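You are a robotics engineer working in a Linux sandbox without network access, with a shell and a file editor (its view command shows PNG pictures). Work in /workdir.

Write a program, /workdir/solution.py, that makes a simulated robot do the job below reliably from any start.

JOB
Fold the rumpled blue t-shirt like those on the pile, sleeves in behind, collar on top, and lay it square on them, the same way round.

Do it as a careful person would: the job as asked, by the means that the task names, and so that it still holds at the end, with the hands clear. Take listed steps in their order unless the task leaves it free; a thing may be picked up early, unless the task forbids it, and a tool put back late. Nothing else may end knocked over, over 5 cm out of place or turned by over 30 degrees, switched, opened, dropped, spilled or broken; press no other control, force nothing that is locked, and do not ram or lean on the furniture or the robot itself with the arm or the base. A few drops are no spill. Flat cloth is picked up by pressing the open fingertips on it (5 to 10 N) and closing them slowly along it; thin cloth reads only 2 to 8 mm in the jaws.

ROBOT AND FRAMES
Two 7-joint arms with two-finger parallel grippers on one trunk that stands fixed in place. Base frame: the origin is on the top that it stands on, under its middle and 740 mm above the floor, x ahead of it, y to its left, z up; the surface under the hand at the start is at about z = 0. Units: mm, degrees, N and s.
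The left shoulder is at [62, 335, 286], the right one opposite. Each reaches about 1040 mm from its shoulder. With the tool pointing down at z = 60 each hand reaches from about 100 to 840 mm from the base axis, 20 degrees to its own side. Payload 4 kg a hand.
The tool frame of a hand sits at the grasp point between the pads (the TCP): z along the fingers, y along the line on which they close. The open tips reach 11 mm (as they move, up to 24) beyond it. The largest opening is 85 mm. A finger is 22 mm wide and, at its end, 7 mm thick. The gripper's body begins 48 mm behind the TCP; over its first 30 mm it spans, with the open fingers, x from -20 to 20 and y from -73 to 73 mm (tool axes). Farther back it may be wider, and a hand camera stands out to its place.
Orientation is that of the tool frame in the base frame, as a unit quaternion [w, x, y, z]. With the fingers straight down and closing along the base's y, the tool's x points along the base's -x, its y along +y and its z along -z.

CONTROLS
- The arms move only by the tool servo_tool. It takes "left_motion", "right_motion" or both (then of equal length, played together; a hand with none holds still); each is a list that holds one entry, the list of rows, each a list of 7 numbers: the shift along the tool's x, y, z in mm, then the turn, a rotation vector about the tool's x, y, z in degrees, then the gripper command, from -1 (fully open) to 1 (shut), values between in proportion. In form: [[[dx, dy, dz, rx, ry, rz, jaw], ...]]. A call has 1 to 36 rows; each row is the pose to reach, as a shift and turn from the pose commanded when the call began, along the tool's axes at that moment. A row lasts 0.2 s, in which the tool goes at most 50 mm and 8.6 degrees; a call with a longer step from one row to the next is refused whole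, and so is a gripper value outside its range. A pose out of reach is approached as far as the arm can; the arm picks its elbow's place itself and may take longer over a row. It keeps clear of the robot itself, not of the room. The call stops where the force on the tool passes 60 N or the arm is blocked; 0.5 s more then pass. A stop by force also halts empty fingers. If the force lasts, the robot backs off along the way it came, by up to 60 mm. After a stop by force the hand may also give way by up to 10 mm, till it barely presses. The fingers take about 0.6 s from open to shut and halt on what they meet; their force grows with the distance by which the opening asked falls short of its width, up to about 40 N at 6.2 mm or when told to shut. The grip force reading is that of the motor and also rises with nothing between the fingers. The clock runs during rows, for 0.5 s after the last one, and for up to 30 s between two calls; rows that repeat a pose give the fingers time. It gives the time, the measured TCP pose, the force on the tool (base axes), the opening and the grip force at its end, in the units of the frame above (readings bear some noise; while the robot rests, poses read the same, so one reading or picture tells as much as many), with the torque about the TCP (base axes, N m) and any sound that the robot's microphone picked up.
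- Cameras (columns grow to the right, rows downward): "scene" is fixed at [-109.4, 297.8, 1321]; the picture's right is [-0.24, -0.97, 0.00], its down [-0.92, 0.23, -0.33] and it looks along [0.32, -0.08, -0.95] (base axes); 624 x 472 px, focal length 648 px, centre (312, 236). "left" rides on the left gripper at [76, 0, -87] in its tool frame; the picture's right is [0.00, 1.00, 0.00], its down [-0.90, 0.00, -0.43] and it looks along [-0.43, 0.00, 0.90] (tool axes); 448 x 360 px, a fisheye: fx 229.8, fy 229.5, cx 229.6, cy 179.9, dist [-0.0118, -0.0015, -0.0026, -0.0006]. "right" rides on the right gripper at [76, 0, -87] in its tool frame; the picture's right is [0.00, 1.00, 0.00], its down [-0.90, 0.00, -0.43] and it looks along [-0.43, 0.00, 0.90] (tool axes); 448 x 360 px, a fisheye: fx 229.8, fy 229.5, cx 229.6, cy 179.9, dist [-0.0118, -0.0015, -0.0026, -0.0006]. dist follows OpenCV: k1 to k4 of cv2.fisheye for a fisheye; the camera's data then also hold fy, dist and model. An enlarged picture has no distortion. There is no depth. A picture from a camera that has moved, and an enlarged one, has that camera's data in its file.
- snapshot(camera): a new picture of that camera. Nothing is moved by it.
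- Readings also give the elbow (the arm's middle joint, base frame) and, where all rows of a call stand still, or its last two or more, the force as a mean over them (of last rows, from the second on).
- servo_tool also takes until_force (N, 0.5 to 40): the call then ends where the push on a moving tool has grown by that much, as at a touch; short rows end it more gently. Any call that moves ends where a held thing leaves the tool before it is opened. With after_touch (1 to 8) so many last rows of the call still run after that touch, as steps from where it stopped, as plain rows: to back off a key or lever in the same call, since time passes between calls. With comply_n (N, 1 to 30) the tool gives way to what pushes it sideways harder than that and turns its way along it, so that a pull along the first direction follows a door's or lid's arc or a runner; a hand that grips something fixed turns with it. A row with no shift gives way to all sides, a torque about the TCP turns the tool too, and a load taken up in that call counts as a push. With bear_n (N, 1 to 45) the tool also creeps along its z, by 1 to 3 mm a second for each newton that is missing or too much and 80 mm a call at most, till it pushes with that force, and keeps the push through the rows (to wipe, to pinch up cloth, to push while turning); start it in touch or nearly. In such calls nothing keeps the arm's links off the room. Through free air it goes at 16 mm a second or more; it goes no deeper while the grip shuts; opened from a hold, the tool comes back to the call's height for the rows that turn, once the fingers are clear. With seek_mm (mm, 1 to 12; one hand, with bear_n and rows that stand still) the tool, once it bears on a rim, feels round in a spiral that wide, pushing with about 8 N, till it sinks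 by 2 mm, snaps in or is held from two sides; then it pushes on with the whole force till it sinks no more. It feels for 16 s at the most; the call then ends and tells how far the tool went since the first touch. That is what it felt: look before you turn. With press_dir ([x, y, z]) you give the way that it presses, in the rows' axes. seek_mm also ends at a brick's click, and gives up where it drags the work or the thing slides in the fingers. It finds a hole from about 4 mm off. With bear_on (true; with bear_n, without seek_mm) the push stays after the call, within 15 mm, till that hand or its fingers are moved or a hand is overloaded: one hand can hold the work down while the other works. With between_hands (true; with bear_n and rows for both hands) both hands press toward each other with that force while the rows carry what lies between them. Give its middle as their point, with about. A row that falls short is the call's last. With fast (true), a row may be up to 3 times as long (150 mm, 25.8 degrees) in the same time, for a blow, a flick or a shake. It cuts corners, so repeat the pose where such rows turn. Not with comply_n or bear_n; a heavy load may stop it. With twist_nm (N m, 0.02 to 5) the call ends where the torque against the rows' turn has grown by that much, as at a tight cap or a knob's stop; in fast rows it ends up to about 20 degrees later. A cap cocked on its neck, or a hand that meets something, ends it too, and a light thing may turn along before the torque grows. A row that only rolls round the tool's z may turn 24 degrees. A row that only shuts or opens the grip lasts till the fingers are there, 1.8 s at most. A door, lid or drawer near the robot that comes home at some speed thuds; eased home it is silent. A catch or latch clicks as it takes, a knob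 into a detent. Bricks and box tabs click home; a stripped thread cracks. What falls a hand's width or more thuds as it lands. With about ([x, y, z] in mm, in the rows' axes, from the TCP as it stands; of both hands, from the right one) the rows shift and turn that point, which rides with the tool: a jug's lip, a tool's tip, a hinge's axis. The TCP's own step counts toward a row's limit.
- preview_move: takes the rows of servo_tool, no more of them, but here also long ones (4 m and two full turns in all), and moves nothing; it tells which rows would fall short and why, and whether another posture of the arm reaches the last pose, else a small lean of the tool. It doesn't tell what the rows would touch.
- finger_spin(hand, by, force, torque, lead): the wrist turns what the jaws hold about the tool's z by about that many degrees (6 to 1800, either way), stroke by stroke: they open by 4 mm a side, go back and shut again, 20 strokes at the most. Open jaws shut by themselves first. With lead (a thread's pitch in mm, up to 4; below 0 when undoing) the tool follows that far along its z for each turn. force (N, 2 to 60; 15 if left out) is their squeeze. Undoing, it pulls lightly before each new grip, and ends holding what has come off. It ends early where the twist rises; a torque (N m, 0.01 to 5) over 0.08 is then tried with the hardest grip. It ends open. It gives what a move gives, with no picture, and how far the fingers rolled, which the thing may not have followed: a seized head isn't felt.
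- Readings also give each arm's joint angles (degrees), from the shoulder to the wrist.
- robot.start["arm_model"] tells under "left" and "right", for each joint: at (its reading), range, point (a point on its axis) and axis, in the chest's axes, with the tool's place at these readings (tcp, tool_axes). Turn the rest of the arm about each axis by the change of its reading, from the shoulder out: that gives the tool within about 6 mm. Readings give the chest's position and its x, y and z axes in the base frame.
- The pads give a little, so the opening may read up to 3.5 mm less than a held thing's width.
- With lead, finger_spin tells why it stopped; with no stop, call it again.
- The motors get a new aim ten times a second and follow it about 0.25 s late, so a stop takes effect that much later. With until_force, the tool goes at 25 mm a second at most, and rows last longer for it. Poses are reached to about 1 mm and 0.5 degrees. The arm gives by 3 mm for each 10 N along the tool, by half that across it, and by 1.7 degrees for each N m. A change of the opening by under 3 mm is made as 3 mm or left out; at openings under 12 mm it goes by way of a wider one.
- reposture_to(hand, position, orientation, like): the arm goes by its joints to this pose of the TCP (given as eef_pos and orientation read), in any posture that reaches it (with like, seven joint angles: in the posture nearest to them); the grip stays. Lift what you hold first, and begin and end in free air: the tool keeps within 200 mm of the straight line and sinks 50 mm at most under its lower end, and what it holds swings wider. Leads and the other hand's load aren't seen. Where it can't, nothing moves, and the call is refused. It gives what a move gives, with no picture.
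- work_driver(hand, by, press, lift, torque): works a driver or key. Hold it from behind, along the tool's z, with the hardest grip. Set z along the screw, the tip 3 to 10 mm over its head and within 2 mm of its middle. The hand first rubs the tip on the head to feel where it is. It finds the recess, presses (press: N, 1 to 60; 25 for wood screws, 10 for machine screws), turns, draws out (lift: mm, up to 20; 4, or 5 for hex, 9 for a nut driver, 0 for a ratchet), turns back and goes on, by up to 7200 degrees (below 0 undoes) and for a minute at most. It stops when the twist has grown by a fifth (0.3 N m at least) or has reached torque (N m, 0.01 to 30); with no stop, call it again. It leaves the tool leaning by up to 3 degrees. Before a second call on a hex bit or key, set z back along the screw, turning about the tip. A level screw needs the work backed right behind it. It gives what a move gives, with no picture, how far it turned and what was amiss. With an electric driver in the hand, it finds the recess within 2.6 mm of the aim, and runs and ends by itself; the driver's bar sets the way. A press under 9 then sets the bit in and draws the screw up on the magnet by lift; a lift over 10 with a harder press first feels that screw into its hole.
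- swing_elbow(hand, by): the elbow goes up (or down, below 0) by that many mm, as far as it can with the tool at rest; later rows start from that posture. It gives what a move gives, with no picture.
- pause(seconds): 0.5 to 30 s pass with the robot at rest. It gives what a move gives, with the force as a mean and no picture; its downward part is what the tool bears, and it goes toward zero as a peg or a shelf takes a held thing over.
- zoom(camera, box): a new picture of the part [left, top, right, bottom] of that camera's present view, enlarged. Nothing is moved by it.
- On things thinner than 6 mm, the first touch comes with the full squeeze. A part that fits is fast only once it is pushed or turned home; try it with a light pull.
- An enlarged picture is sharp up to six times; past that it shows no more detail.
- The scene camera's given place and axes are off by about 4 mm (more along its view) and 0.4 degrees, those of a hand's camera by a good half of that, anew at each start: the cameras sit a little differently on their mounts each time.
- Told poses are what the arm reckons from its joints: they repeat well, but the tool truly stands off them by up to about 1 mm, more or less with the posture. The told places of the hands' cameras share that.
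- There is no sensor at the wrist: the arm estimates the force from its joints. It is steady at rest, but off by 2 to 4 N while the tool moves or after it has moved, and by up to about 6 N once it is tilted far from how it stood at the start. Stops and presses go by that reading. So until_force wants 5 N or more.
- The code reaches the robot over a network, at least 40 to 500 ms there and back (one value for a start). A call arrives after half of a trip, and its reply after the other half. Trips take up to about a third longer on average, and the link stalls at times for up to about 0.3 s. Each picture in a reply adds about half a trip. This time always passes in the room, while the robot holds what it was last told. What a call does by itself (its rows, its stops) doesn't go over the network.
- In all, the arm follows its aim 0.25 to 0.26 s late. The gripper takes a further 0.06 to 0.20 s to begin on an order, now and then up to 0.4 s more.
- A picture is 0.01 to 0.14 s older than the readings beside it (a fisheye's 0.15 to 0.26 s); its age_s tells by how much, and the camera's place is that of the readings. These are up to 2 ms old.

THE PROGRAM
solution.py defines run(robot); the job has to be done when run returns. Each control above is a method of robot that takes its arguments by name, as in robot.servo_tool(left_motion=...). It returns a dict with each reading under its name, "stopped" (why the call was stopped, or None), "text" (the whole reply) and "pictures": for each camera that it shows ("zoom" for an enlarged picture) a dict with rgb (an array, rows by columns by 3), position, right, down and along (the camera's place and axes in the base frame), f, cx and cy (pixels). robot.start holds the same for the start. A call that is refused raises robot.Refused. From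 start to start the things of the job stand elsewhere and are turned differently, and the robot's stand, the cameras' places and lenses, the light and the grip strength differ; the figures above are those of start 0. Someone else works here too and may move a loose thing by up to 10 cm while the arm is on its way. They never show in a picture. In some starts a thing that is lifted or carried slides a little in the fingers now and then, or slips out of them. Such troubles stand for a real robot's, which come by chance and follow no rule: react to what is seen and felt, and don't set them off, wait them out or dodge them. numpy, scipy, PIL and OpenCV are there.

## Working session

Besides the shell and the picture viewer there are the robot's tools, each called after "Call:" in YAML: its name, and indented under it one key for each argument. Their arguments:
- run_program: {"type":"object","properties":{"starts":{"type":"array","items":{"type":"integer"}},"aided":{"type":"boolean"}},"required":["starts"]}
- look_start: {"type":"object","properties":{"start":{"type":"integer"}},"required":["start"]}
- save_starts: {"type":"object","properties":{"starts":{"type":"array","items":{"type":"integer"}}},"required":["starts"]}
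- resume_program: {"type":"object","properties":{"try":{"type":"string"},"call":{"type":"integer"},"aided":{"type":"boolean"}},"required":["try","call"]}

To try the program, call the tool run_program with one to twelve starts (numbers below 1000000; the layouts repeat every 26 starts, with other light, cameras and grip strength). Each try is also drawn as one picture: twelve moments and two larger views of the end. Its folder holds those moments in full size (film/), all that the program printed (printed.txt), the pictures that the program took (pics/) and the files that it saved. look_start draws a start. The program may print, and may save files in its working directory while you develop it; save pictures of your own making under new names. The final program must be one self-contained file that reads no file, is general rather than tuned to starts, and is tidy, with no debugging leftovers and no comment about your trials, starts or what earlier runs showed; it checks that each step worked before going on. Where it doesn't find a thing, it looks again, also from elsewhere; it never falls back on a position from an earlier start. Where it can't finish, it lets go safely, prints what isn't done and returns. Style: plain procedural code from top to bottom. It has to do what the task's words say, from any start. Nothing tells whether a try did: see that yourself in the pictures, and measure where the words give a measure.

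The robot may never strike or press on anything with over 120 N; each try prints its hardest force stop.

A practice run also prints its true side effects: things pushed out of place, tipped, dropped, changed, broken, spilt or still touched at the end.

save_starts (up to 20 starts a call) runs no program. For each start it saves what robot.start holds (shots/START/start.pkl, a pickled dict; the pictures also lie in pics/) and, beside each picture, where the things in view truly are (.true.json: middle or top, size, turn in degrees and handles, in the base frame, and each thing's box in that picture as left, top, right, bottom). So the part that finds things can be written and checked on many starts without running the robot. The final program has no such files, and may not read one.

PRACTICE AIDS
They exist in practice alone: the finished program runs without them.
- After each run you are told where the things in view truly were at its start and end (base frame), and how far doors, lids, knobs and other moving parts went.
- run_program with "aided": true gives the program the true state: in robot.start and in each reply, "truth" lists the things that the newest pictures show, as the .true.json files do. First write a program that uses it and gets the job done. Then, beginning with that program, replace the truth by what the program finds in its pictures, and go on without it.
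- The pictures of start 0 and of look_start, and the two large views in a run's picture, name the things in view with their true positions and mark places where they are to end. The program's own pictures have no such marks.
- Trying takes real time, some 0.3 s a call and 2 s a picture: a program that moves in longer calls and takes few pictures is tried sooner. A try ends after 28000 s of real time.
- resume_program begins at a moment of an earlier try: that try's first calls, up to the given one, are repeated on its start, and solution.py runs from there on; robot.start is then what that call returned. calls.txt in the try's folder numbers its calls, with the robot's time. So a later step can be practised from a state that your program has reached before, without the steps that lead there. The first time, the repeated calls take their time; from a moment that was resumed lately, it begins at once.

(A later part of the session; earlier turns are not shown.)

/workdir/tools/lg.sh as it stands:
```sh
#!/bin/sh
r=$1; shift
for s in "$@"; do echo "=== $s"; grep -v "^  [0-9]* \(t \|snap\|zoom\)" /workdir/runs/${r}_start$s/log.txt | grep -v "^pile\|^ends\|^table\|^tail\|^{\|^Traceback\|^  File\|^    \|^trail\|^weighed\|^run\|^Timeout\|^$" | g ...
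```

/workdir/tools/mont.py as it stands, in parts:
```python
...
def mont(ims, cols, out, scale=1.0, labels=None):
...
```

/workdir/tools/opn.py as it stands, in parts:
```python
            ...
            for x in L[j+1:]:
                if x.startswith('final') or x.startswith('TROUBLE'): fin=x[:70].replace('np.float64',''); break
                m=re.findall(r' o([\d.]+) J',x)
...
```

View /workdir/view/a.png

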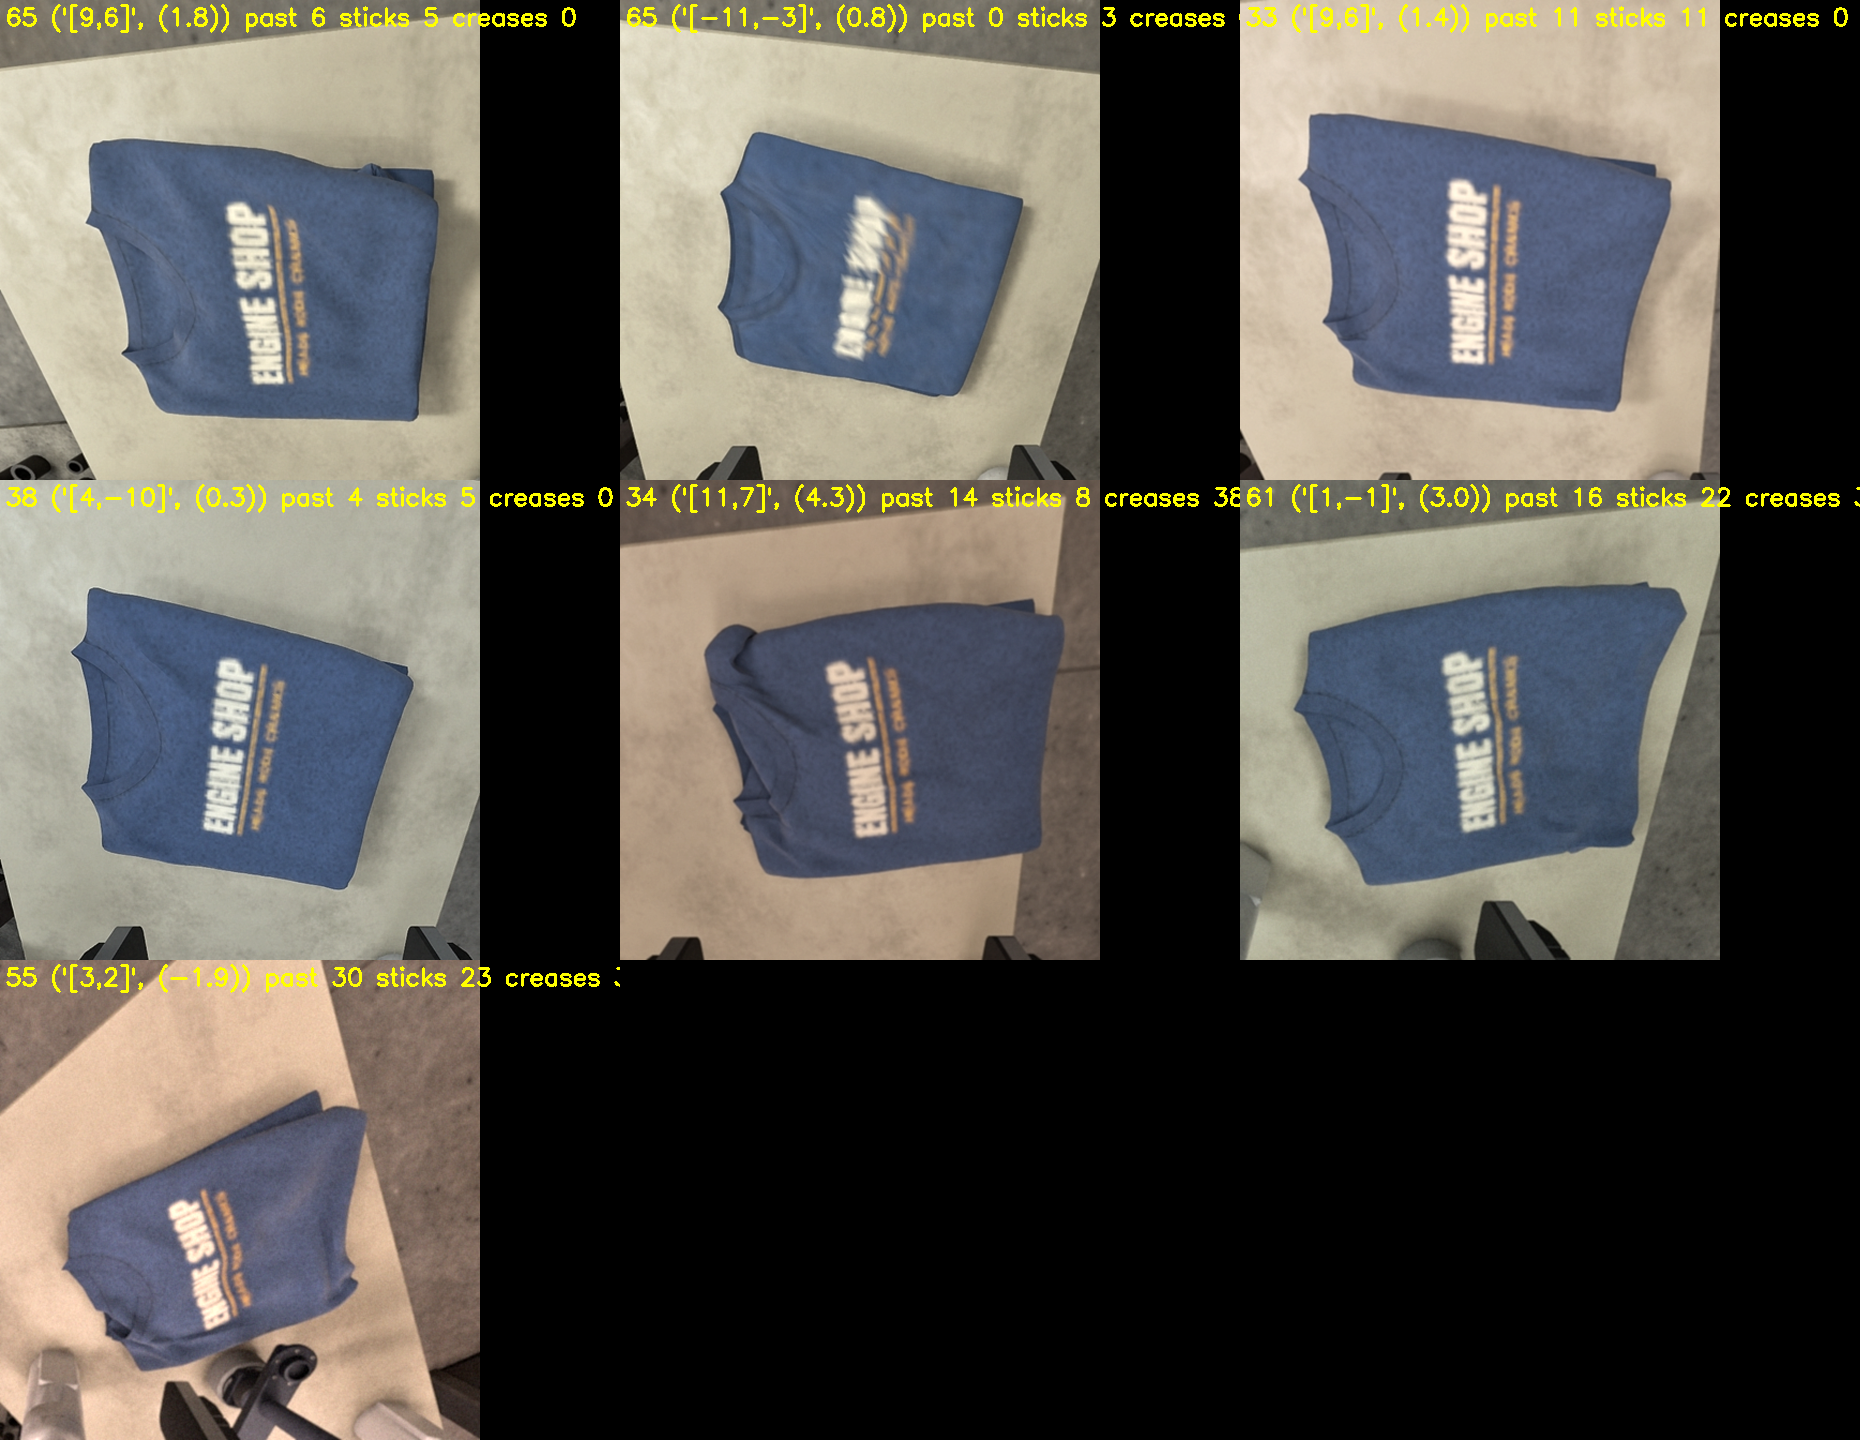

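```bash
cd /workdir; for s in 61 55; do echo == $s; grep -A22 -m1 "^side fold" runs/018_start$s/log.txt | cut -c1-250 | grep -v "turns"; done; ls runs/018_start61/pics | head -100 | tr '\n' ' '; cat tools/hang.py | head -30
```

```text
== 61
side fold [508,285]@45.9 1 left cost 15 [[331,316],[173,154]] to [-133,-327]@-39.0 [[-117,-148],[-293,-6]]
  107 t 331.1 real 3591  l[330,315,28] f[0,-1,1] o50.4 J[-1,31,-6,139,16,11,-65] r[175,154,27] f[2,-1,1] o49.6 J[73,46,-6,95,7,39,143]
  108 t 334.3 real 3672  l[330,315,29] f[-1,0,10] o6.5 J[-1,31,-6,139,16,11,-65] r[175,157,29] f[0,-1,10] o8.4 J[72,46,-6,95,7,39,143]
  109 t 337.9 real 3764  l[468,180,556] f[-2,0,-2] o6.0 J[6,11,-20,50,5,103,-69] r[306,14,552] f[0,0,0] o7.6 J[65,-2,-9,74,28,84,155]
   OFF left [0,2,-5] 0.4 []
   OFF right [0,1,-6] 0.3 []
  110 t 339.8 real 3807 stopped in row 3 (left hand): the force on the tool changed by as much as was asked; the commanded pose now lies on the row's line, as far along as the tool got l[474,187,558] f[-4,-2,-1] o6.0 J[6,12,-19,49,5,104,-68] r[299,8,
   OFF left [-2,-2,2] 0.4 ["stopped in row 3 (left hand): the force on the tool changed by as much as was asked; the commanded pose now lies on the row's line, as far along as the tool got"]
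   OFF right [2,2,-1] 0.4 ["stopped in row 3 (left hand): the force on the tool changed by as much as was asked; the commanded pose now lies on the row's line, as far along as the tool got"]
taut 235 from 222, grips 226
  111 t 348.2 real 3996  l[-177,-234,572] f[2,1,-1] o5.2 J[60,20,-62,66,0,53,-74] r[-366,-104,586] f[4,-3,-2] o6.0 J[12,-26,-84,46,-49,107,15]
   OFF left [1,-1,-4] 0.7 []
  112 snap left
  113 snap right
  114 t 356.5 real 4193  l[-123,-171,87] f[1,-2,0] o36.0 J[76,47,-42,98,24,35,-84] r[-314,-23,90] f[0,-1,-1] o36.0 J[-3,-60,-106,95,-60,74,50]
  115 t 358.6 real 4216  l[-108,-164,223] f[0,-1,-1] o36.0 J[72,33,-48,91,19,53,-84] r[-314,-23,226] f[0,-2,-1] o36.0 J[-1,-50,-98,84,-49,87,43]
  116 t 363.2 real 4222  l[299,-72,422] f[-1,1,0] o36.0 J[50,22,-16,58,6,100,-81] r[78,-151,425] f[-1,-3,0] o36.0 J[65,-19,-11,99,-3,99,121]
  117 t 370.1 real 4231  l[356,498,419] f[0,-1,0] o83.2 J[-18,4,13,82,-1,94,1] r[-198,-376,426] f[1,-2,-1] o85.2 J[-68,-33,53,92,27,107,-15]
   OFF left [1,-2,-5] 0.4 []
  118 snap right
print [-129,-332]@-36.0 140 0.91
  119 snap scene
== 55
side fold [195,253]@141.3 1 left cost 56 [[197,60],[375,-82]] to [-86,-306]@-53.1 [[-40,-119],[-177,63]]
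  64 t 202.7 real 2401  l[196,60,26] f[-2,0,5] o50.5 J[48,34,-19,133,37,17,-62] r[369,-79,27] f[-1,2,4] o50.5 J[37,42,-22,117,56,39,38]
  65 t 206.8 real 2494  l[196,60,28] f[-1,1,10] o5.3 J[49,34,-19,133,37,17,-62] r[370,-78,29] f[-1,1,9] o4.3 J[36,42,-22,117,56,39,38]
hem missed 5.3
  66 t 209.3 real 2544  l[196,61,26] f[0,0,3] o50.5 J[49,34,-19,133,37,18,-62] r[370,-78,29] f[-1,1,9] o4.0 J[36,42,-22,117,56,39,38]
  67 t 211.7 real 2587  l[209,50,28] f[0,0,2] o50.8 J[47,35,-20,130,36,20,-59] r[372,-80,29] f[2,-1,10] o4.0 J[36,42,-22,117,57,39,38]
  68 t 219.4 real 2811  l[209,50,29] f[1,-1,10] o7.1 J[46,35,-20,130,36,20,-58] r[372,-80,29] f[2,-1,10] o4.0 J[36,42,-22,117,57,39,38]
   steered 98 ['[8,-8]', '[13,-11]']
  69 t 224.7 real 2926  l[328,208,558] f[0,1,0] o7.1 J[16,-9,-5,69,-2,104,16] r[496,66,553] f[0,2,-1] o4.0 J[30,32,-44,27,31,101,90]
   OFF right [3,-1,-7] 0.4 []
  70 t 226.5 real 2957 stopped in row 3 (left hand): the force on the tool changed by as much as was asked; the commanded pose now lies on the row's line, as far along as the tool got l[321,213,557] f[2,-2,0] o7.1 J[16,-10,-5,71,-2,103,17] r[499,63,5
   OFF left [3,-3,-4] 0.1 ["stopped in row 3 (left hand): the force on the tool changed by as much as was asked; the commanded pose now lies on the row's line, as far along as the tool got"]
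   OFF right [-6,5,-2] 0.5 ["stopped in row 3 (left hand): the force on the tool changed by as much as was asked; the commanded pose now lies on the row's line, as far along as the tool got"]
taut 223 from 216, grips 213
  71 t 235.3 real 3121  l[-130,-178,579] f[1,0,-2] o6.8 J[62,25,-53,50,-16,84,125] r[-275,-15,583] f[2,-1,-1] o3.7 J[0,-28,-86,41,-34,110,-128]
000_left.json 000_left.png 000_right.json 000_right.png 000_scene.json 000_scene.png 008_left.json 008_left.png 009_right.json 009_right.png 011_left.json 011_left.png 012_right.json 012_right.png 015_left.json 015_left.png 016_right.json 016_right.png 019_right.json 019_right.png 021_right.json 021_right.png 024_right.json 024_right.png 025_scene.json 025_scene.png 032_left.json 032_left.png 038_right.json 038_right.png 049_left.json 049_left.png 050_scene.json 050_scene.png 064_left.json 064_left.png 065_scene.json 065_scene.png 071_left.json 071_left.png 082_left.json 082_left.png 083_scene.json 083_scene.png 091_left.json 091_left.png 101_left.json 101_left.png 102_scene.json 102_scene.png 114_left.json 114_left.png 116_right.json 116_right.png 117_scene.json 117_scene.png 130_right.json 130_right.png 131_scene.json 131_scene.png 134_right.json 134_right.png 141_left.json 141_left.png 142_right.json 142_right.png 148_right.json 148_right.png 149_scene.json 149_scene.png 150_right.json 150_right.png 151_zoom.json 151_zoom.png 160_left.json 160_left.png 162_left.json 162_left.png 167_right.json 167_right.png 169_right.json 169_right.png 173_left.json 173_left.png # hang.py RUN key starts... : scene pictures taken first after each log line that begins with key, and the one after
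import sys; sys.path[:0]=['/workdir/tools']
from looks import *
ims=[];lab=[]
for i in sys.argv[3:]:
    d=f'/workdir/runs/{sys.argv[1]}_start{i}'; L=open(d+'/log.txt').read().split('\n'); fs=sorted(glob.glob(d+'/pics/*_scene.png'))[1:]; k=0; want=0
    for l in L:
        if l.startswith(sys.argv[2]): want=2
        m=re.match(r'\s+(\d+) snap scene',l)
        if m:
            if want and k<len(fs): ims.append(cv2.imread(fs[k])); lab.append(f'{i}.{m[1]}'); want-=1
            k+=1
mont(ims,4,'/workdir/view/a.png',0.78,lab)
```

```bash
cd /workdir; ls runs/018_start55/pics | tr '\n' ' ' | sed 's/[0-9]*_[a-z]*.json//g'; python3 - <<'E'
import sys; sys.path[:0]=['/workdir/tools']
from looks import *
ims=[];lab=[]
for s,fs in ((61,['131_scene','141_left','142_right','149_scene']),):
    for f in fs:
        im=cv2.imread(f'/workdir/runs/018_start{s}/pics/{f}.png'); ims.append(cv2.resize(im,(624,490))); lab.append(f)
import glob
for s in (55,38):
    fs=sorted(glob.glob(f'/workdir/runs/018_start{s}/pics/*.png'))
    z=[i for i,f in enumerate(fs) if 'zoom' in f][0]
    k=[i for i in range(z) if 'left' in fs[i] and 'right' in fs[i+1] and int(fs[i+1].split('/')[-1][:3])==int(fs[i].split('/')[-1][:3])+1][-1]
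    sc=[f for f in fs[:k] if 'scene' in f][-1]; sc2=[f for f in fs[k:] if 'scene' in f][0]
    for f in (sc,fs[k],fs[k+1],sc2):
        ims.append(cv2.resize(cv2.imread(f),(624,490))); lab.append(f'{s} '+f.split('/')[-1])
mont(ims,4,'/workdir/view/a.png',0.78,lab)
E
```

```text
 000_left.png  000_right.png  000_scene.png  006_left.png  007_right.png  009_left.png  011_right.png  013_left.png  014_right.png  017_left.png  018_right.png  021_right.png  024_right.png  025_scene.png  031_left.png  037_right.png  048_left.png  049_scene.png  063_left.png  064_scene.png  076_left.png  079_right.png  080_scene.png  083_right.png  096_left.png  097_right.png  104_right.png  105_scene.png  106_right.png  107_zoom.png  118_left.png  123_right.png  132_left.png  133_scene.png  144_left.png  146_right.png  147_scene.png  158_right.png  159_scene.png  161_right.png 
```

View /workdir/view/a.png

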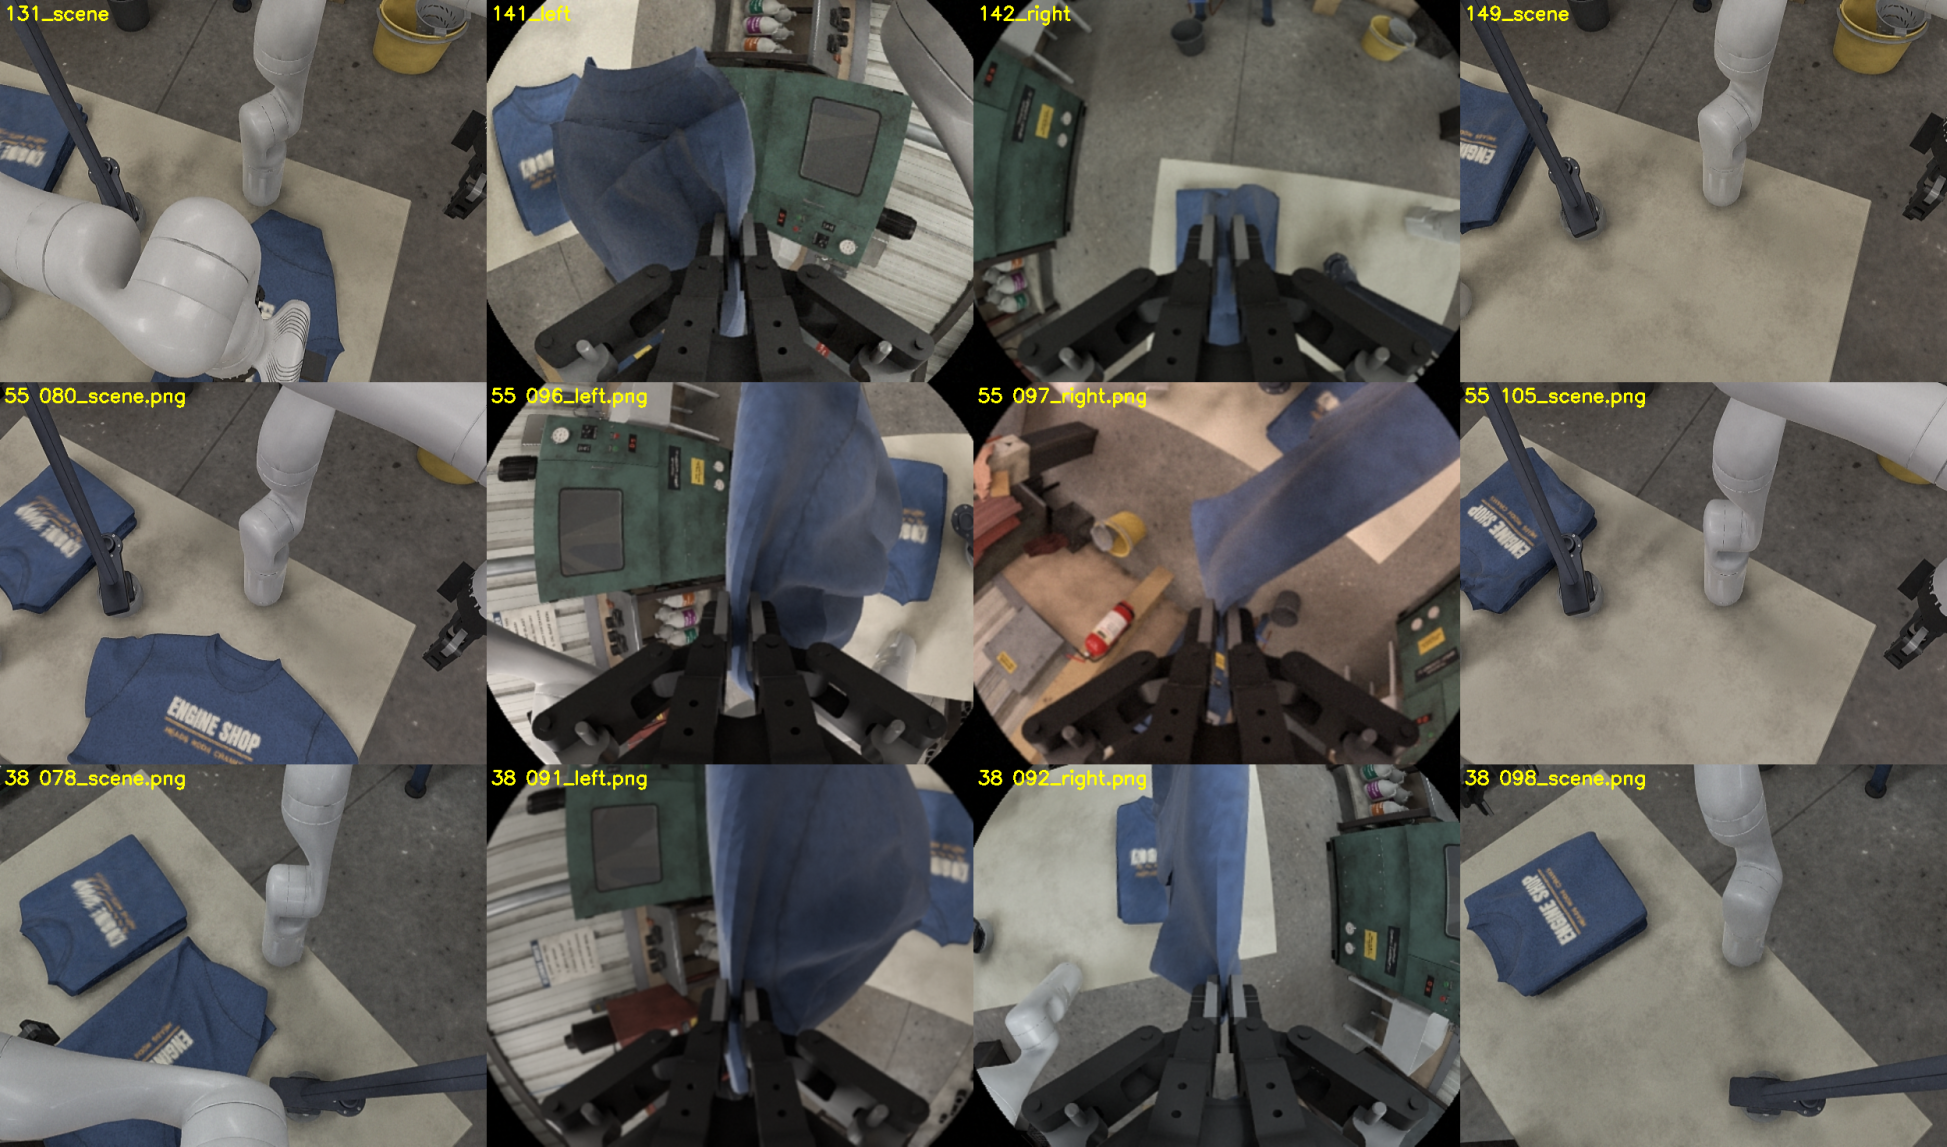

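```bash
cd /workdir; for r in 016 017 018; do for d in runs/${r}_start*; do awk -v n=$d '/^ends/{e=$2} /^lengths/{l=$2" "$4} /^side fold/{sf=$4" "$5; ee=e; ll=l} /past -1 wall/{p=$5} /^final/{ if (sf!="") print n, ll, sf, "\n   ", ee, "\n   ", p, $0; sf=""}' $d/log.txt; done; done | sed 's/np.float64//; s/runs\///' | cut -c1-200
```

```text
016_start12 351 1.0 1 left 
    [348,348,349,349,349,348,349,352,352,351,352,353,354,354,352,353,353,354,354,353] 
     final ('[-3,-1]', (1.3))
016_start21 354 -0.9 1 left 
    [357,356,357,356,355,354,355,353,355,353,355,353,355,353,352,351,352,351,352,351] 
     final None
016_start4 362 1.9 1 left 
    [356,356,358,357,359,358,360,360,359,361,362,364,364,366,366,365,367,366,368,368] 
     final ('[-1,-2]', (0.6))
016_start7 353 1.4 1 left 
    [353,351,351,349,350,351,351,350,351,352,353,354,355,356,356,356,356,357,358,359] 
     final ('[5,7]', (2.8))
016_start9 357 1.1 1 left 
    [351,354,355,355,355,355,356,356,356,356,357,356,356,357,358,359,360,360,360,360] 
     final ('[-9,-14]', (-3.9))
017_start26 363 -0.4 1 left 
    [364,364,364,362,362,362,364,363,362,365,363,364,363,363,363,362,360,362,360,358] 
    [3,2,-3,-9,-9,-10,-10,-11,-9,-8,-6,-9,-7,-9,-11,-12,-15,-19] final ('[-3,6]', (1.2)) past 13 sticks 12
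017_start27 371 -1.1 1 left 
    [374,376,373,375,373,373,372,371,370,369,0,370,370,368,369,367,369,368,368,366] 
    [9,15,12,13,13,13,14,12,13,15,12,12,13,13,13,14,11,12] final ('[-1,-9]', (1.7)) past 15 sticks 4
017_start29 372 1.3 1 left 
    [0,367,368,369,371,371,371,371,371,371,372,372,375,375,375,375,375,375,376,376] 
    [2,-2,-7,-11,-16,-14,-12,-11,-9,-5,-2,6,10,18,19,7,-5,-21] final ('[-3,-19]', (-3.3)) past 22 sticks 21
017_start31 361 -1.3 1 left 
    [365,366,365,363,364,362,361,362,360,361,359,360,359,360,361,359,360,358,357,355] 
    [5,5,2,2,5,5,5,3,10,18,21,23,18,8,3,-7,-17,-16] final ('[5,21]', (3.7)) past 23 sticks 18
017_start35 376 -0.5 1 left 
    [378,377,377,376,378,378,378,377,377,376,377,377,377,377,377,375,375,373,373,370] 
    [-15,3,16,20,22,27,28,34,45,58,68,70,70,70,70,70,70,-18] final ('[-7,-7]', (-1.8)) past 70 sticks 5
017_start35 369 -3.5 1 left 
    [377,378,377,377,377,374,374,372,371,370,368,368,367,364,364,364,361,359,358,358] 
    [9,7,2,1,5,6,6,7,7,12,15,20,23,30,30,24,18,-13] final ('[-10,0]', (0.6)) past 31 sticks 16
017_start47 371 -1.1 1 left 
    [377,375,375,374,373,373,371,372,372,371,370,370,369,369,370,369,368,369,369,367] 
    [4,3,3,-1,-2,-3,-4,-4,-2,-3,0,-1,-1,1,7,6,4,-2] final ('[8,1]', (0.6)) past 12 sticks 5
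017_start49 367 -1.2 1 left 
    [368,372,370,371,369,367,368,368,368,366,367,365,366,364,365,366,365,363,364,362] 
    [0,1,4,9,11,9,9,9,12,14,22,27,31,35,48,55,63,40] final ('[1,-6]', (0.3)) past 63 sticks 35
017_start49 362 -0.6 1 left 
    [365,363,361,362,363,364,362,363,364,365,363,364,363,361,362,362,361,359,358,356] 
    [-12,-1,-6,-10,-15,-14,-13,-10,-10,-7,-3,0,5,9,4,-16,-17,-17] final ('[-1,-4]', (0.8)) past 14 sticks 15
017_start80 370 -2.3 -1 left 
    [376,377,375,377,374,374,373,372,372,369,369,369,366,366,366,366,366,364,364,361] 
    [16,15,11,7,5,1,0,0,0,-1,0,-1,0,1,2,5,7,9] final ('[2,21]', (1.2)) past 17 sticks 12
017_start88 363 0.2 1 left 
    [363,362,362,362,361,363,362,363,365,364,363,364,363,365,364,363,364,363,362,364] 
    [1,-2,-3,-4,-5,-5,-4,-4,-3,-1,1,3,7,11,8,7,1,-19] final ('[7,-15]', (-0.2)) past 11 sticks 10
018_start33 358 0.2 1 left 
    [356,357,358,359,357,358,358,357,358,360,359,359,360,359,359,360,358,359,357,356] 
    [-1,-3,-2,-4,-5,-5,-5,-5,-5,-2,-1,3,4,5,9,10,8,-14] final ('[9,6]', (1.4)) past 11 sticks 11 creases 0
018_start34 377 -0.7 1 left 
    [378,379,382,381,380,379,379,376,377,377,377,376,375,375,375,375,375,376,376,376] 
    [-26,13,10,7,5,4,4,3,3,4,6,5,5,8,11,12,10,-21] final ('[11,7]', (4.3)) past 14 sticks 8 creases 381
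018_start38 356 -0.6 1 left 
    [359,360,357,358,357,358,356,355,356,356,355,354,355,355,355,356,356,357,354,352] 
    [-8,-4,-2,-3,-3,-6,-4,-7,-5,-6,-6,-5,-4,-5,-4,-3,-1,-4] final ('[4,-10]', (0.3)) past 4 sticks 5 creases 0
018_start55 371 -2.5 1 left 
    [379,379,378,378,377,375,374,373,372,372,372,371,369,368,367,366,366,365,365,361] 
    [-3,-8,-5,-10,-12,-10,-8,-3,-1,5,10,14,19,24,29,18,-15,-18] final ('[3,2]', (-1.9)) past 30 sticks 23 creases 368
018_start61 349 -2.3 1 left 
    [361,358,355,356,354,352,350,351,350,348,349,348,346,346,347,347,345,343,345,343] 
    [-8,-6,-5,-7,-9,-11,-12,-13,-11,-12,-9,-8,-7,-2,5,12,14,3] final ('[1,-1]', (3.0)) past 16 sticks 22 creases 31
018_start65 365 -1.1 1 left 
    [0,0,0,365,366,366,367,365,366,367,364,365,365,364,363,362,363,361,362,359] 
    [-2,-3,-4,-5,-5,-4,-2,-2,-1,-2,0,-1,1,3,2,2,-3,-7] final ('[9,6]', (1.8)) past 6 sticks 5 creases 0
```

```bash
cd /workdir; for s in 50 61 57 75 58; do echo $s $(awk '/^lay flat/{f=1} /snap (left|right)/{n=$1} /^expected flat/{printf n" "}' runs/018_start$s/log.txt); done; cat tools/seq.py | head -40; cat tools/flat.py | head -30
```

```text
50 65 116
61 47 90
57 47 132
75 52 127
58 66
# seq.py RUN starts... : plan views of every look at the shirt, one row a start
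import sys; sys.path[:0]=['/workdir/tools']
from looks import *
def looks(d):
    L=open(d+'/log.txt').read().split('\n'); fs={c:sorted(glob.glob(d+f'/pics/*_{c}.png'))[1:] for c in('left','right','scene')}; k={c:0 for c in fs}; out=[]; last=None
    for j,l in enumerate(L):
        m=re.match(r'\s+(\d+) snap (\w+)',l)
        if not m: continue
        c=m.group(2); f=fs[c][k[c]] if k[c]<len(fs[c]) else None; k[c]+=1
        if c!='scene': last=(f,int(m.group(1)))
        elif last and last[1]==int(m.group(1))-1:
            what=next((x for x in L[j+1:] if re.match('heap|corner|lay flat|length fold|side fold|final|Trace',x)),'end')
            out.append((last[0],what.split()[0],last[1]))
    return out
if __name__=='__main__':
    rows=[]
    for i in sys.argv[2:]:
        rows.append([(draw(f,int(i),200,55 if w=='final' else 5,S.pile_box()[0][0] if 0 else (complex(*LAY[str(int(i)%26)]['pile'][0]) if w=='final' else None)),f'{i}.{n} {w}') for f,w,n in looks(f'/workdir/runs/{sys.argv[1]}_start{i}')[1:] if f])
    n=max(map(len,rows)); z=np.zeros((400,400,3),np.uint8)
    flat=[x for r in rows for x in r+[(z,'')]*(n-len(r))]
    mont([x[0] for x in flat],n,'/workdir/view/a.png',min(1,1900/400/n),[x[1] for x in flat])
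# flat.py RUN starts... : shoulders as pinched and the flat lay that came of it, in the shirt's frame
import sys; sys.path[:0]=['/workdir/tools']
from fin import *
import ast
ims=[];lab=[]
for i in sys.argv[2:]:
    d=f'/workdir/runs/{sys.argv[1]}_start{i}'; Ls=looks(d); T=open(d+'/log.txt').read()
    ms=list(re.finditer(r'lay flat \[(-?\d+),(-?\d+)\]@(-?[\d.]+) (\w+) (\S+) (\S+) to \[(-?\d+),(-?\d+)\]@(-?[\d.]+)',T))
    ks=[k for k,x in enumerate(Ls) if x[1]=='lay']
    for m,k in zip(ms,ks):
        f=(complex(int(m[1]),int(m[2])),S.turn(float(m[3]))); g=(complex(int(m[7]),int(m[8])),S.turn(float(m[9])))
        im=framed(load(Ls[k][0]),f,6,380,100,660)
        for p in ast.literal_eval(m[5]):
            a=S.local(f,complex(*p)); cv2.circle(im,(int(380-a.imag),int(100-a.real)),11,(0,0,255),2)
        t=re.search(r'taut (\d+) from (\d+)',T[m.end():])
        ims.append(im); lab.append(f'{i}.{Ls[k][2]} {m[6]}')
        im=framed(load(Ls[k+1][0]),g,6,380,100,660) if k+1<len(Ls) else im*0
        ims.append(im); lab.append(f'{t[1]} from {t[2]}' if t else '')
mont(ims,6,'/workdir/view/a.png',0.43,lab)
```

```bash
cd /workdir; python3 tools/flat.py 018 50 61 57 75 58 55
```

```text
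(no output)
```

View /workdir/view/a.png

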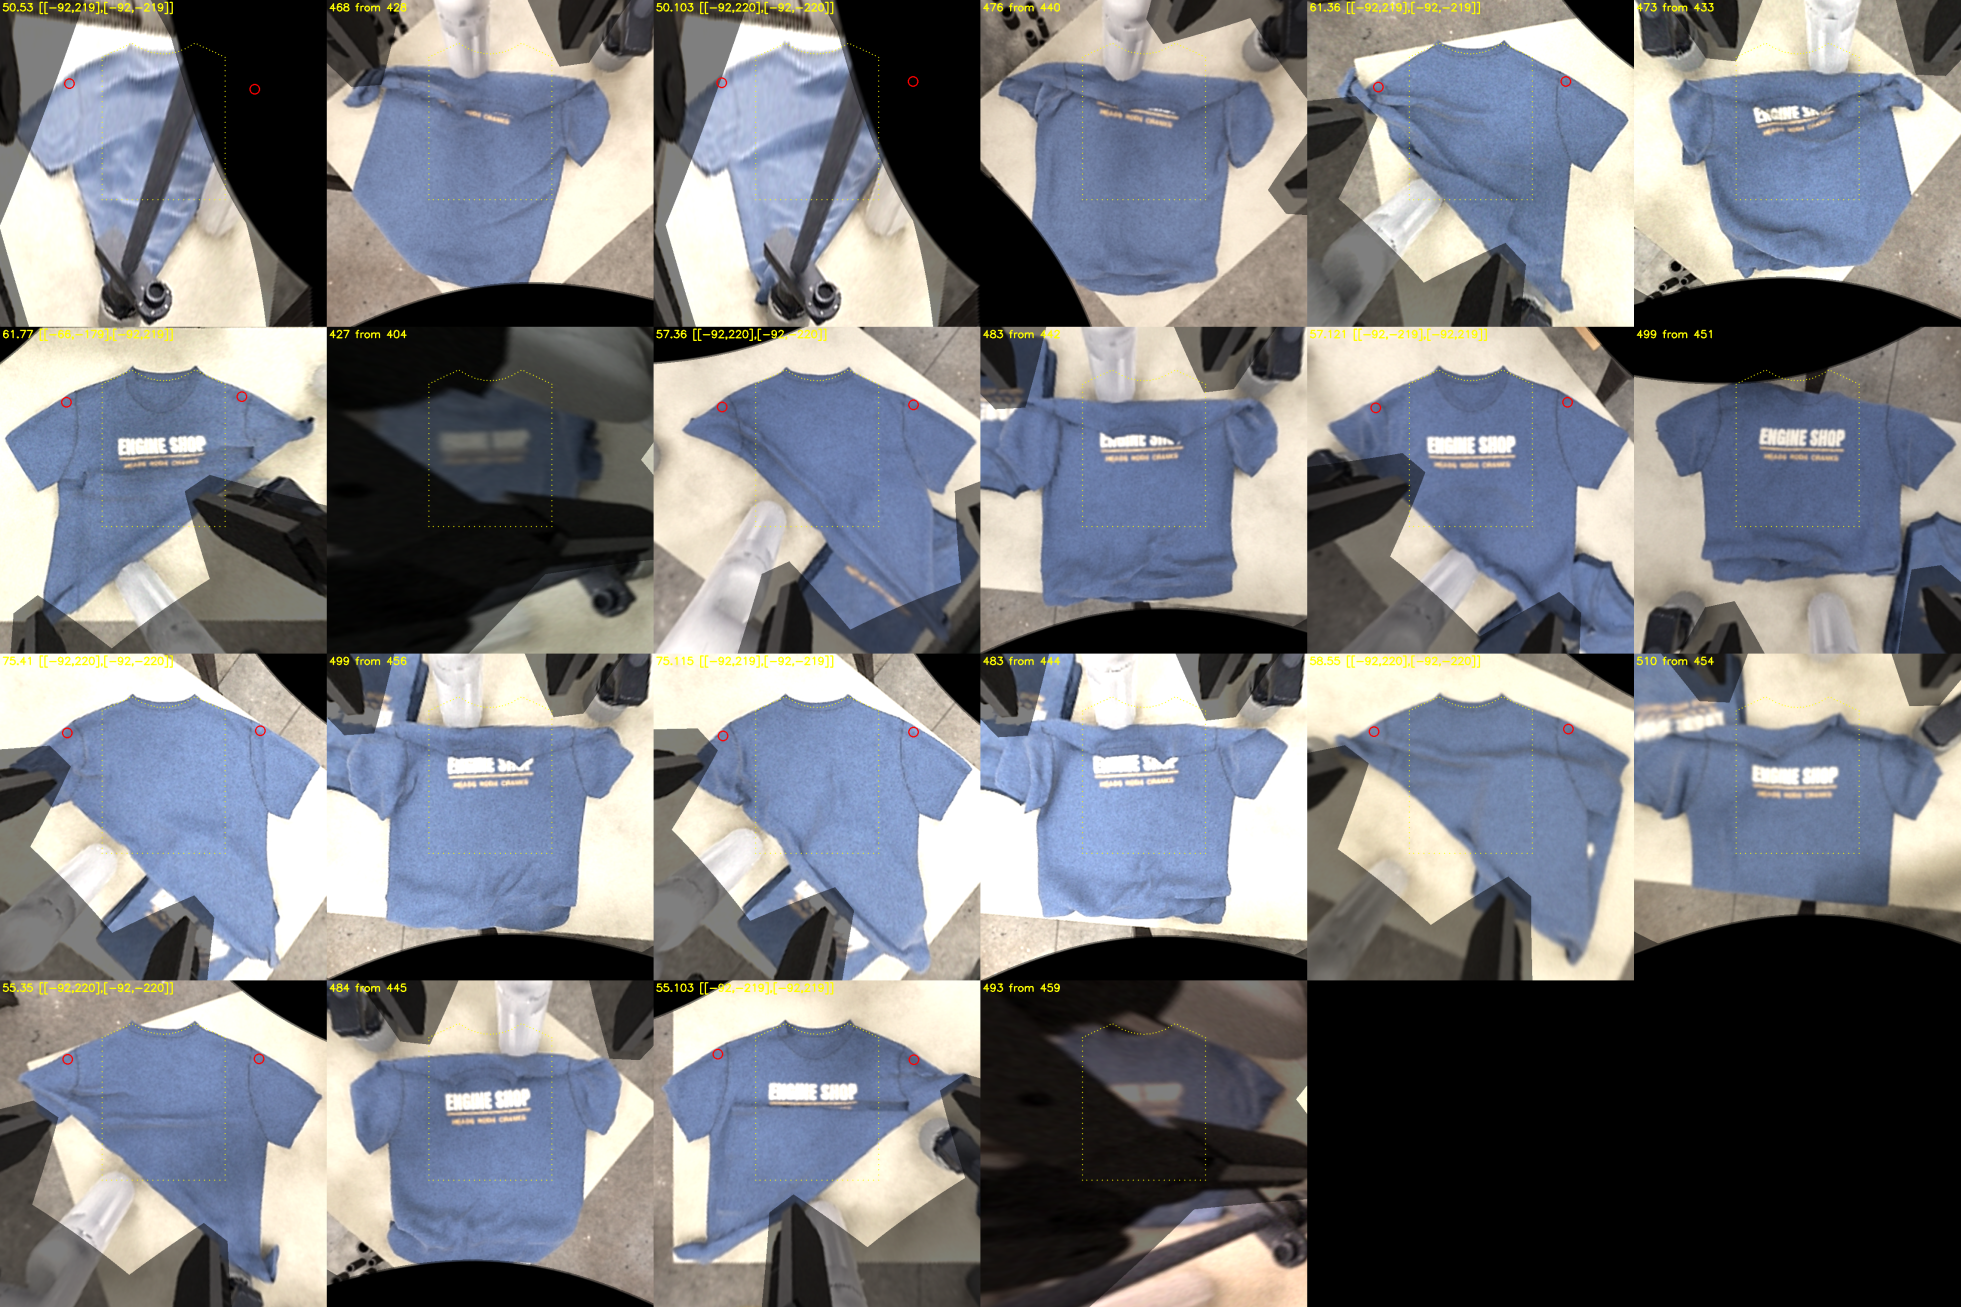

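```bash
cd /workdir; for s in 57 75; do echo == $s; grep "^weighed" runs/018_start$s/log.txt;  grep -A24 -m1 "^side fold" runs/018_start$s/log.txt | cut -c1-420 | grep -v "as was asked; the commanded pose now lies on the row's line, as far along as the tool got\"" | head -18; done; for s in 31 49; do tools/lg.sh 017 $s | grep "^lay flat\|^length fold\|^side fold\|^final\|TROU"; done
```

```text
== 57
weighed {'left': 0, 'right': 112} {(1, 'left'): 0, (1, 'right'): 1876, (-1, 'left'): 4669, (-1, 'right'): 6428} {1: 0, -1: 329} {1: 6, -1: 0}
side fold [122,245]@172.2 1 left cost 27 [[224,81],[448,50]] to [344,-615]@0.3 [[220,-467],[-7,-468]]
  63 t 172.6 real 1771  l[223,82,26] f[1,-1,2] o50.4 J[43,34,-18,134,37,17,-86] r[443,51,28] f[0,0,1] o50.4 J[38,49,-16,90,26,42,-76]
  64 t 176.2 real 1844  l[224,82,28] f[2,0,7] o4.5 J[43,34,-18,134,36,17,-86] r[444,53,29] f[0,0,7] o5.1 J[38,49,-16,90,26,41,-75]
hem missed 4.5
  65 t 178.6 real 1894  l[223,81,26] f[3,-1,2] o50.4 J[43,34,-18,134,37,16,-86] r[444,53,29] f[0,0,7] o5.1 J[38,49,-16,90,26,41,-75]
  66 t 180.8 real 1928  l[239,79,26] f[1,2,2] o50.4 J[40,35,-19,132,35,18,-82] r[444,53,29] f[0,0,7] o5.1 J[38,49,-16,90,26,41,-75]
  67 t 184.4 real 2006  l[240,78,28] f[0,0,11] o4.8 J[40,34,-19,131,35,19,-82] r[444,53,29] f[0,0,7] o5.1 J[38,49,-16,90,26,41,-75]
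hem missed 4.8
  68 t 186.4 real 2048  l[239,80,26] f[1,-1,0] o50.1 J[40,35,-19,132,35,19,-82] r[444,53,29] f[0,0,7] o5.1 J[38,49,-16,90,26,41,-75]
  69 t 188.6 real 2087  l[253,77,27] f[2,-1,2] o50.4 J[38,35,-20,130,34,20,-78] r[444,53,29] f[0,0,7] o5.1 J[38,49,-16,90,26,41,-75]
  70 t 192.0 real 2161  l[254,75,28] f[0,0,11] o5.1 J[37,35,-20,129,34,20,-78] r[444,53,29] f[0,0,7] o5.1 J[38,49,-16,90,26,41,-75]
   turns [124,179,139]
  71 t 195.4 real 2239  l[270,274,558] f[3,0,-2] o4.8 J[-6,-21,-8,78,-7,104,3] r[463,241,550] f[-3,0,0] o4.8 J[51,34,-14,27,11,81,-65]
   OFF left [-3,-1,-3] 0.2 []
   OFF right [-2,2,-7] 0.6 []
  72 t 196.8 real 2261 stopped in row 3 (left hand): the force on the tool changed by as much as was asked; the commanded pose now lies on the row's line, as far along as the tool got l[265,274,557] f[5,-1,-1] o4.8 J[-6,-22,-7,78,-7,104,3] r[467,240,554] f[-6,0,0] o4.8 J[50,33,-14,28,11,80,-65]
taut 198 from 195, grips 197
  73 t 204.8 real 2403  l[189,-567,566] f[-1,0,-2] o4.5 J[66,51,-48,33,39,28,90] r[-9,-581,581] f[2,0,0] o4.5 J[-27,-23,30,71,30,113,-110]
== 75
weighed {'left': 0, 'right': 62} {(1, 'left'): 0, (1, 'right'): 6373, (-1, 'left'): 2984, (-1, 'right'): 5915} {1: 0, -1: 335} {1: 10, -1: 0}
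side fold [117,59]@170.2 1 left cost 95 [[194,-105],[421,-144]] to [280,-600]@-7.7 [[197,-439],[-31,-408]]
  70 t 220.1 real 2586  l[194,-106,30] f[-1,1,0] o50.1 J[57,45,-24,104,28,38,-88] r[419,-144,27] f[1,-2,1] o50.1 J[15,40,-17,114,23,30,-59]
  71 t 224.1 real 2673  l[194,-106,29] f[-1,0,7] o4.4 J[57,45,-24,104,28,38,-88] r[420,-144,28] f[0,0,7] o4.8 J[15,40,-18,114,23,30,-58]
hem missed 4.4
  72 t 226.2 real 2719  l[194,-105,27] f[-2,-1,1] o49.7 J[57,45,-24,104,28,37,-88] r[420,-144,28] f[0,0,7] o4.8 J[15,40,-18,114,23,30,-58]
  73 t 228.7 real 2768  l[209,-108,26] f[-1,2,1] o50.1 J[56,46,-23,102,28,38,-86] r[420,-144,28] f[0,0,7] o4.8 J[15,40,-18,114,23,30,-58]
  74 t 231.9 real 2831  l[210,-110,29] f[0,0,11] o6.4 J[56,45,-23,102,27,38,-85] r[420,-144,28] f[0,0,7] o4.8 J[15,40,-18,114,23,30,-58]
  75 t 235.1 real 2901  l[240,91,558] f[0,0,0] o5.2 J[21,-8,-22,68,-6,104,-36] r[447,46,557] f[1,-2,-1] o4.4 J[35,26,-26,31,15,104,-59]
  76 t 236.8 real 2935 stopped in row 3 (right hand): the force on the tool changed by as much as was asked; the commanded pose now lies on the row's line, as far along as the tool got l[233,92,558] f[1,-1,0] o5.2 J[21,-10,-22,70,-7,103,-37] r[454,44,558] f[-3,-1,0] o4.4 J[34,25,-25,32,15,103,-58]
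taut 221 from 212, grips 215
   steered 6 ['[-29,-8]', '[0,2]']
  77 t 245.2 real 3101  l[171,-538,569] f[0,-4,1] o5.2 J[58,54,-63,33,16,35,114] r[-46,-522,583] f[2,0,1] o4.0 J[-52,-25,19,73,27,114,-103]
  78 t 247.5 real 3132  l[171,-538,569] f[0,-4,0] o5.2 J[58,54,-63,33,16,35,114] r[-46,-522,583] f[1,0,1] o4.0 J[-52,-25,19,73,27,114,-103]
   OFF left [-4,0,2] 0.4 []
  79 snap left
  80 snap right
  81 t 254.8 real 3279  l[171,-523,151] f[-1,-2,3] o4.8 J[68,60,-22,69,13,-3,104] r[-47,-510,157] f[1,-2,0] o3.6 J[-50,-2,72,140,2,41,-68]
   OFF left [-20,-80,77] 24.4 ["left hand out of reach, approached as far as the arm can: row 20 (row 20: the arm would meet the robot's body; short by 4.0 mm and 0.0 degrees)"]
lay flat [430,-265]@40.6 down [[497,-488],[224,-152]] [[-92,219],[-92,-219]] to [16,-266]@-174.5 cost 140 run 430 left -1.0
length fold [4,-243]@-175.5 [[375,-437],[344,-44]] [[0,223],[0,-172]] to [140,54]@169.0 cost 303
side fold [122,45]@169.5 1 left cost 76 [[186,-119],[428,-163]] to [339,-615]@0.3 [[246,-466],[-1,-468]]
final ('[5,21]', np.float64(3.7)) past 23 sticks 18
lay flat [466,-311]@33.9 down [[509,-541],[276,-172]] [[-92,219],[-92,-219]] to [14,-266]@-175.0 cost 139 run 430 left -1.0
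length fold [9,-259]@-175.0 [[381,-443],[346,-47]] [[0,216],[0,-182]] to [136,46]@170.0 cost 326
side fold [117,39]@169.7 1 left cost 81 [[193,-126],[429,-169]] to [284,-611]@-9.3 [[205,-447],[-32,-408]]
final ('[1,-6]', np.float64(0.3)) past 63 sticks 35
lay flat [440,-253]@35.0 down [[501,-485],[235,-134]] [[-92,219],[-92,-219]] to [14,-266]@-175.0 cost 140 run 430 left -1.0
length fold [-10,-267]@-173.5 [[366,-435],[321,-47]] [[0,210],[0,-181]] to [136,50]@169.0 cost 320
side fold [115,43]@170.0 1 left cost 79 [[183,-120],[425,-163]] to [283,-606]@-7.3 [[207,-446],[-36,-415]]
final ('[-1,-4]', np.float64(0.8)) past 14 sticks 15
```

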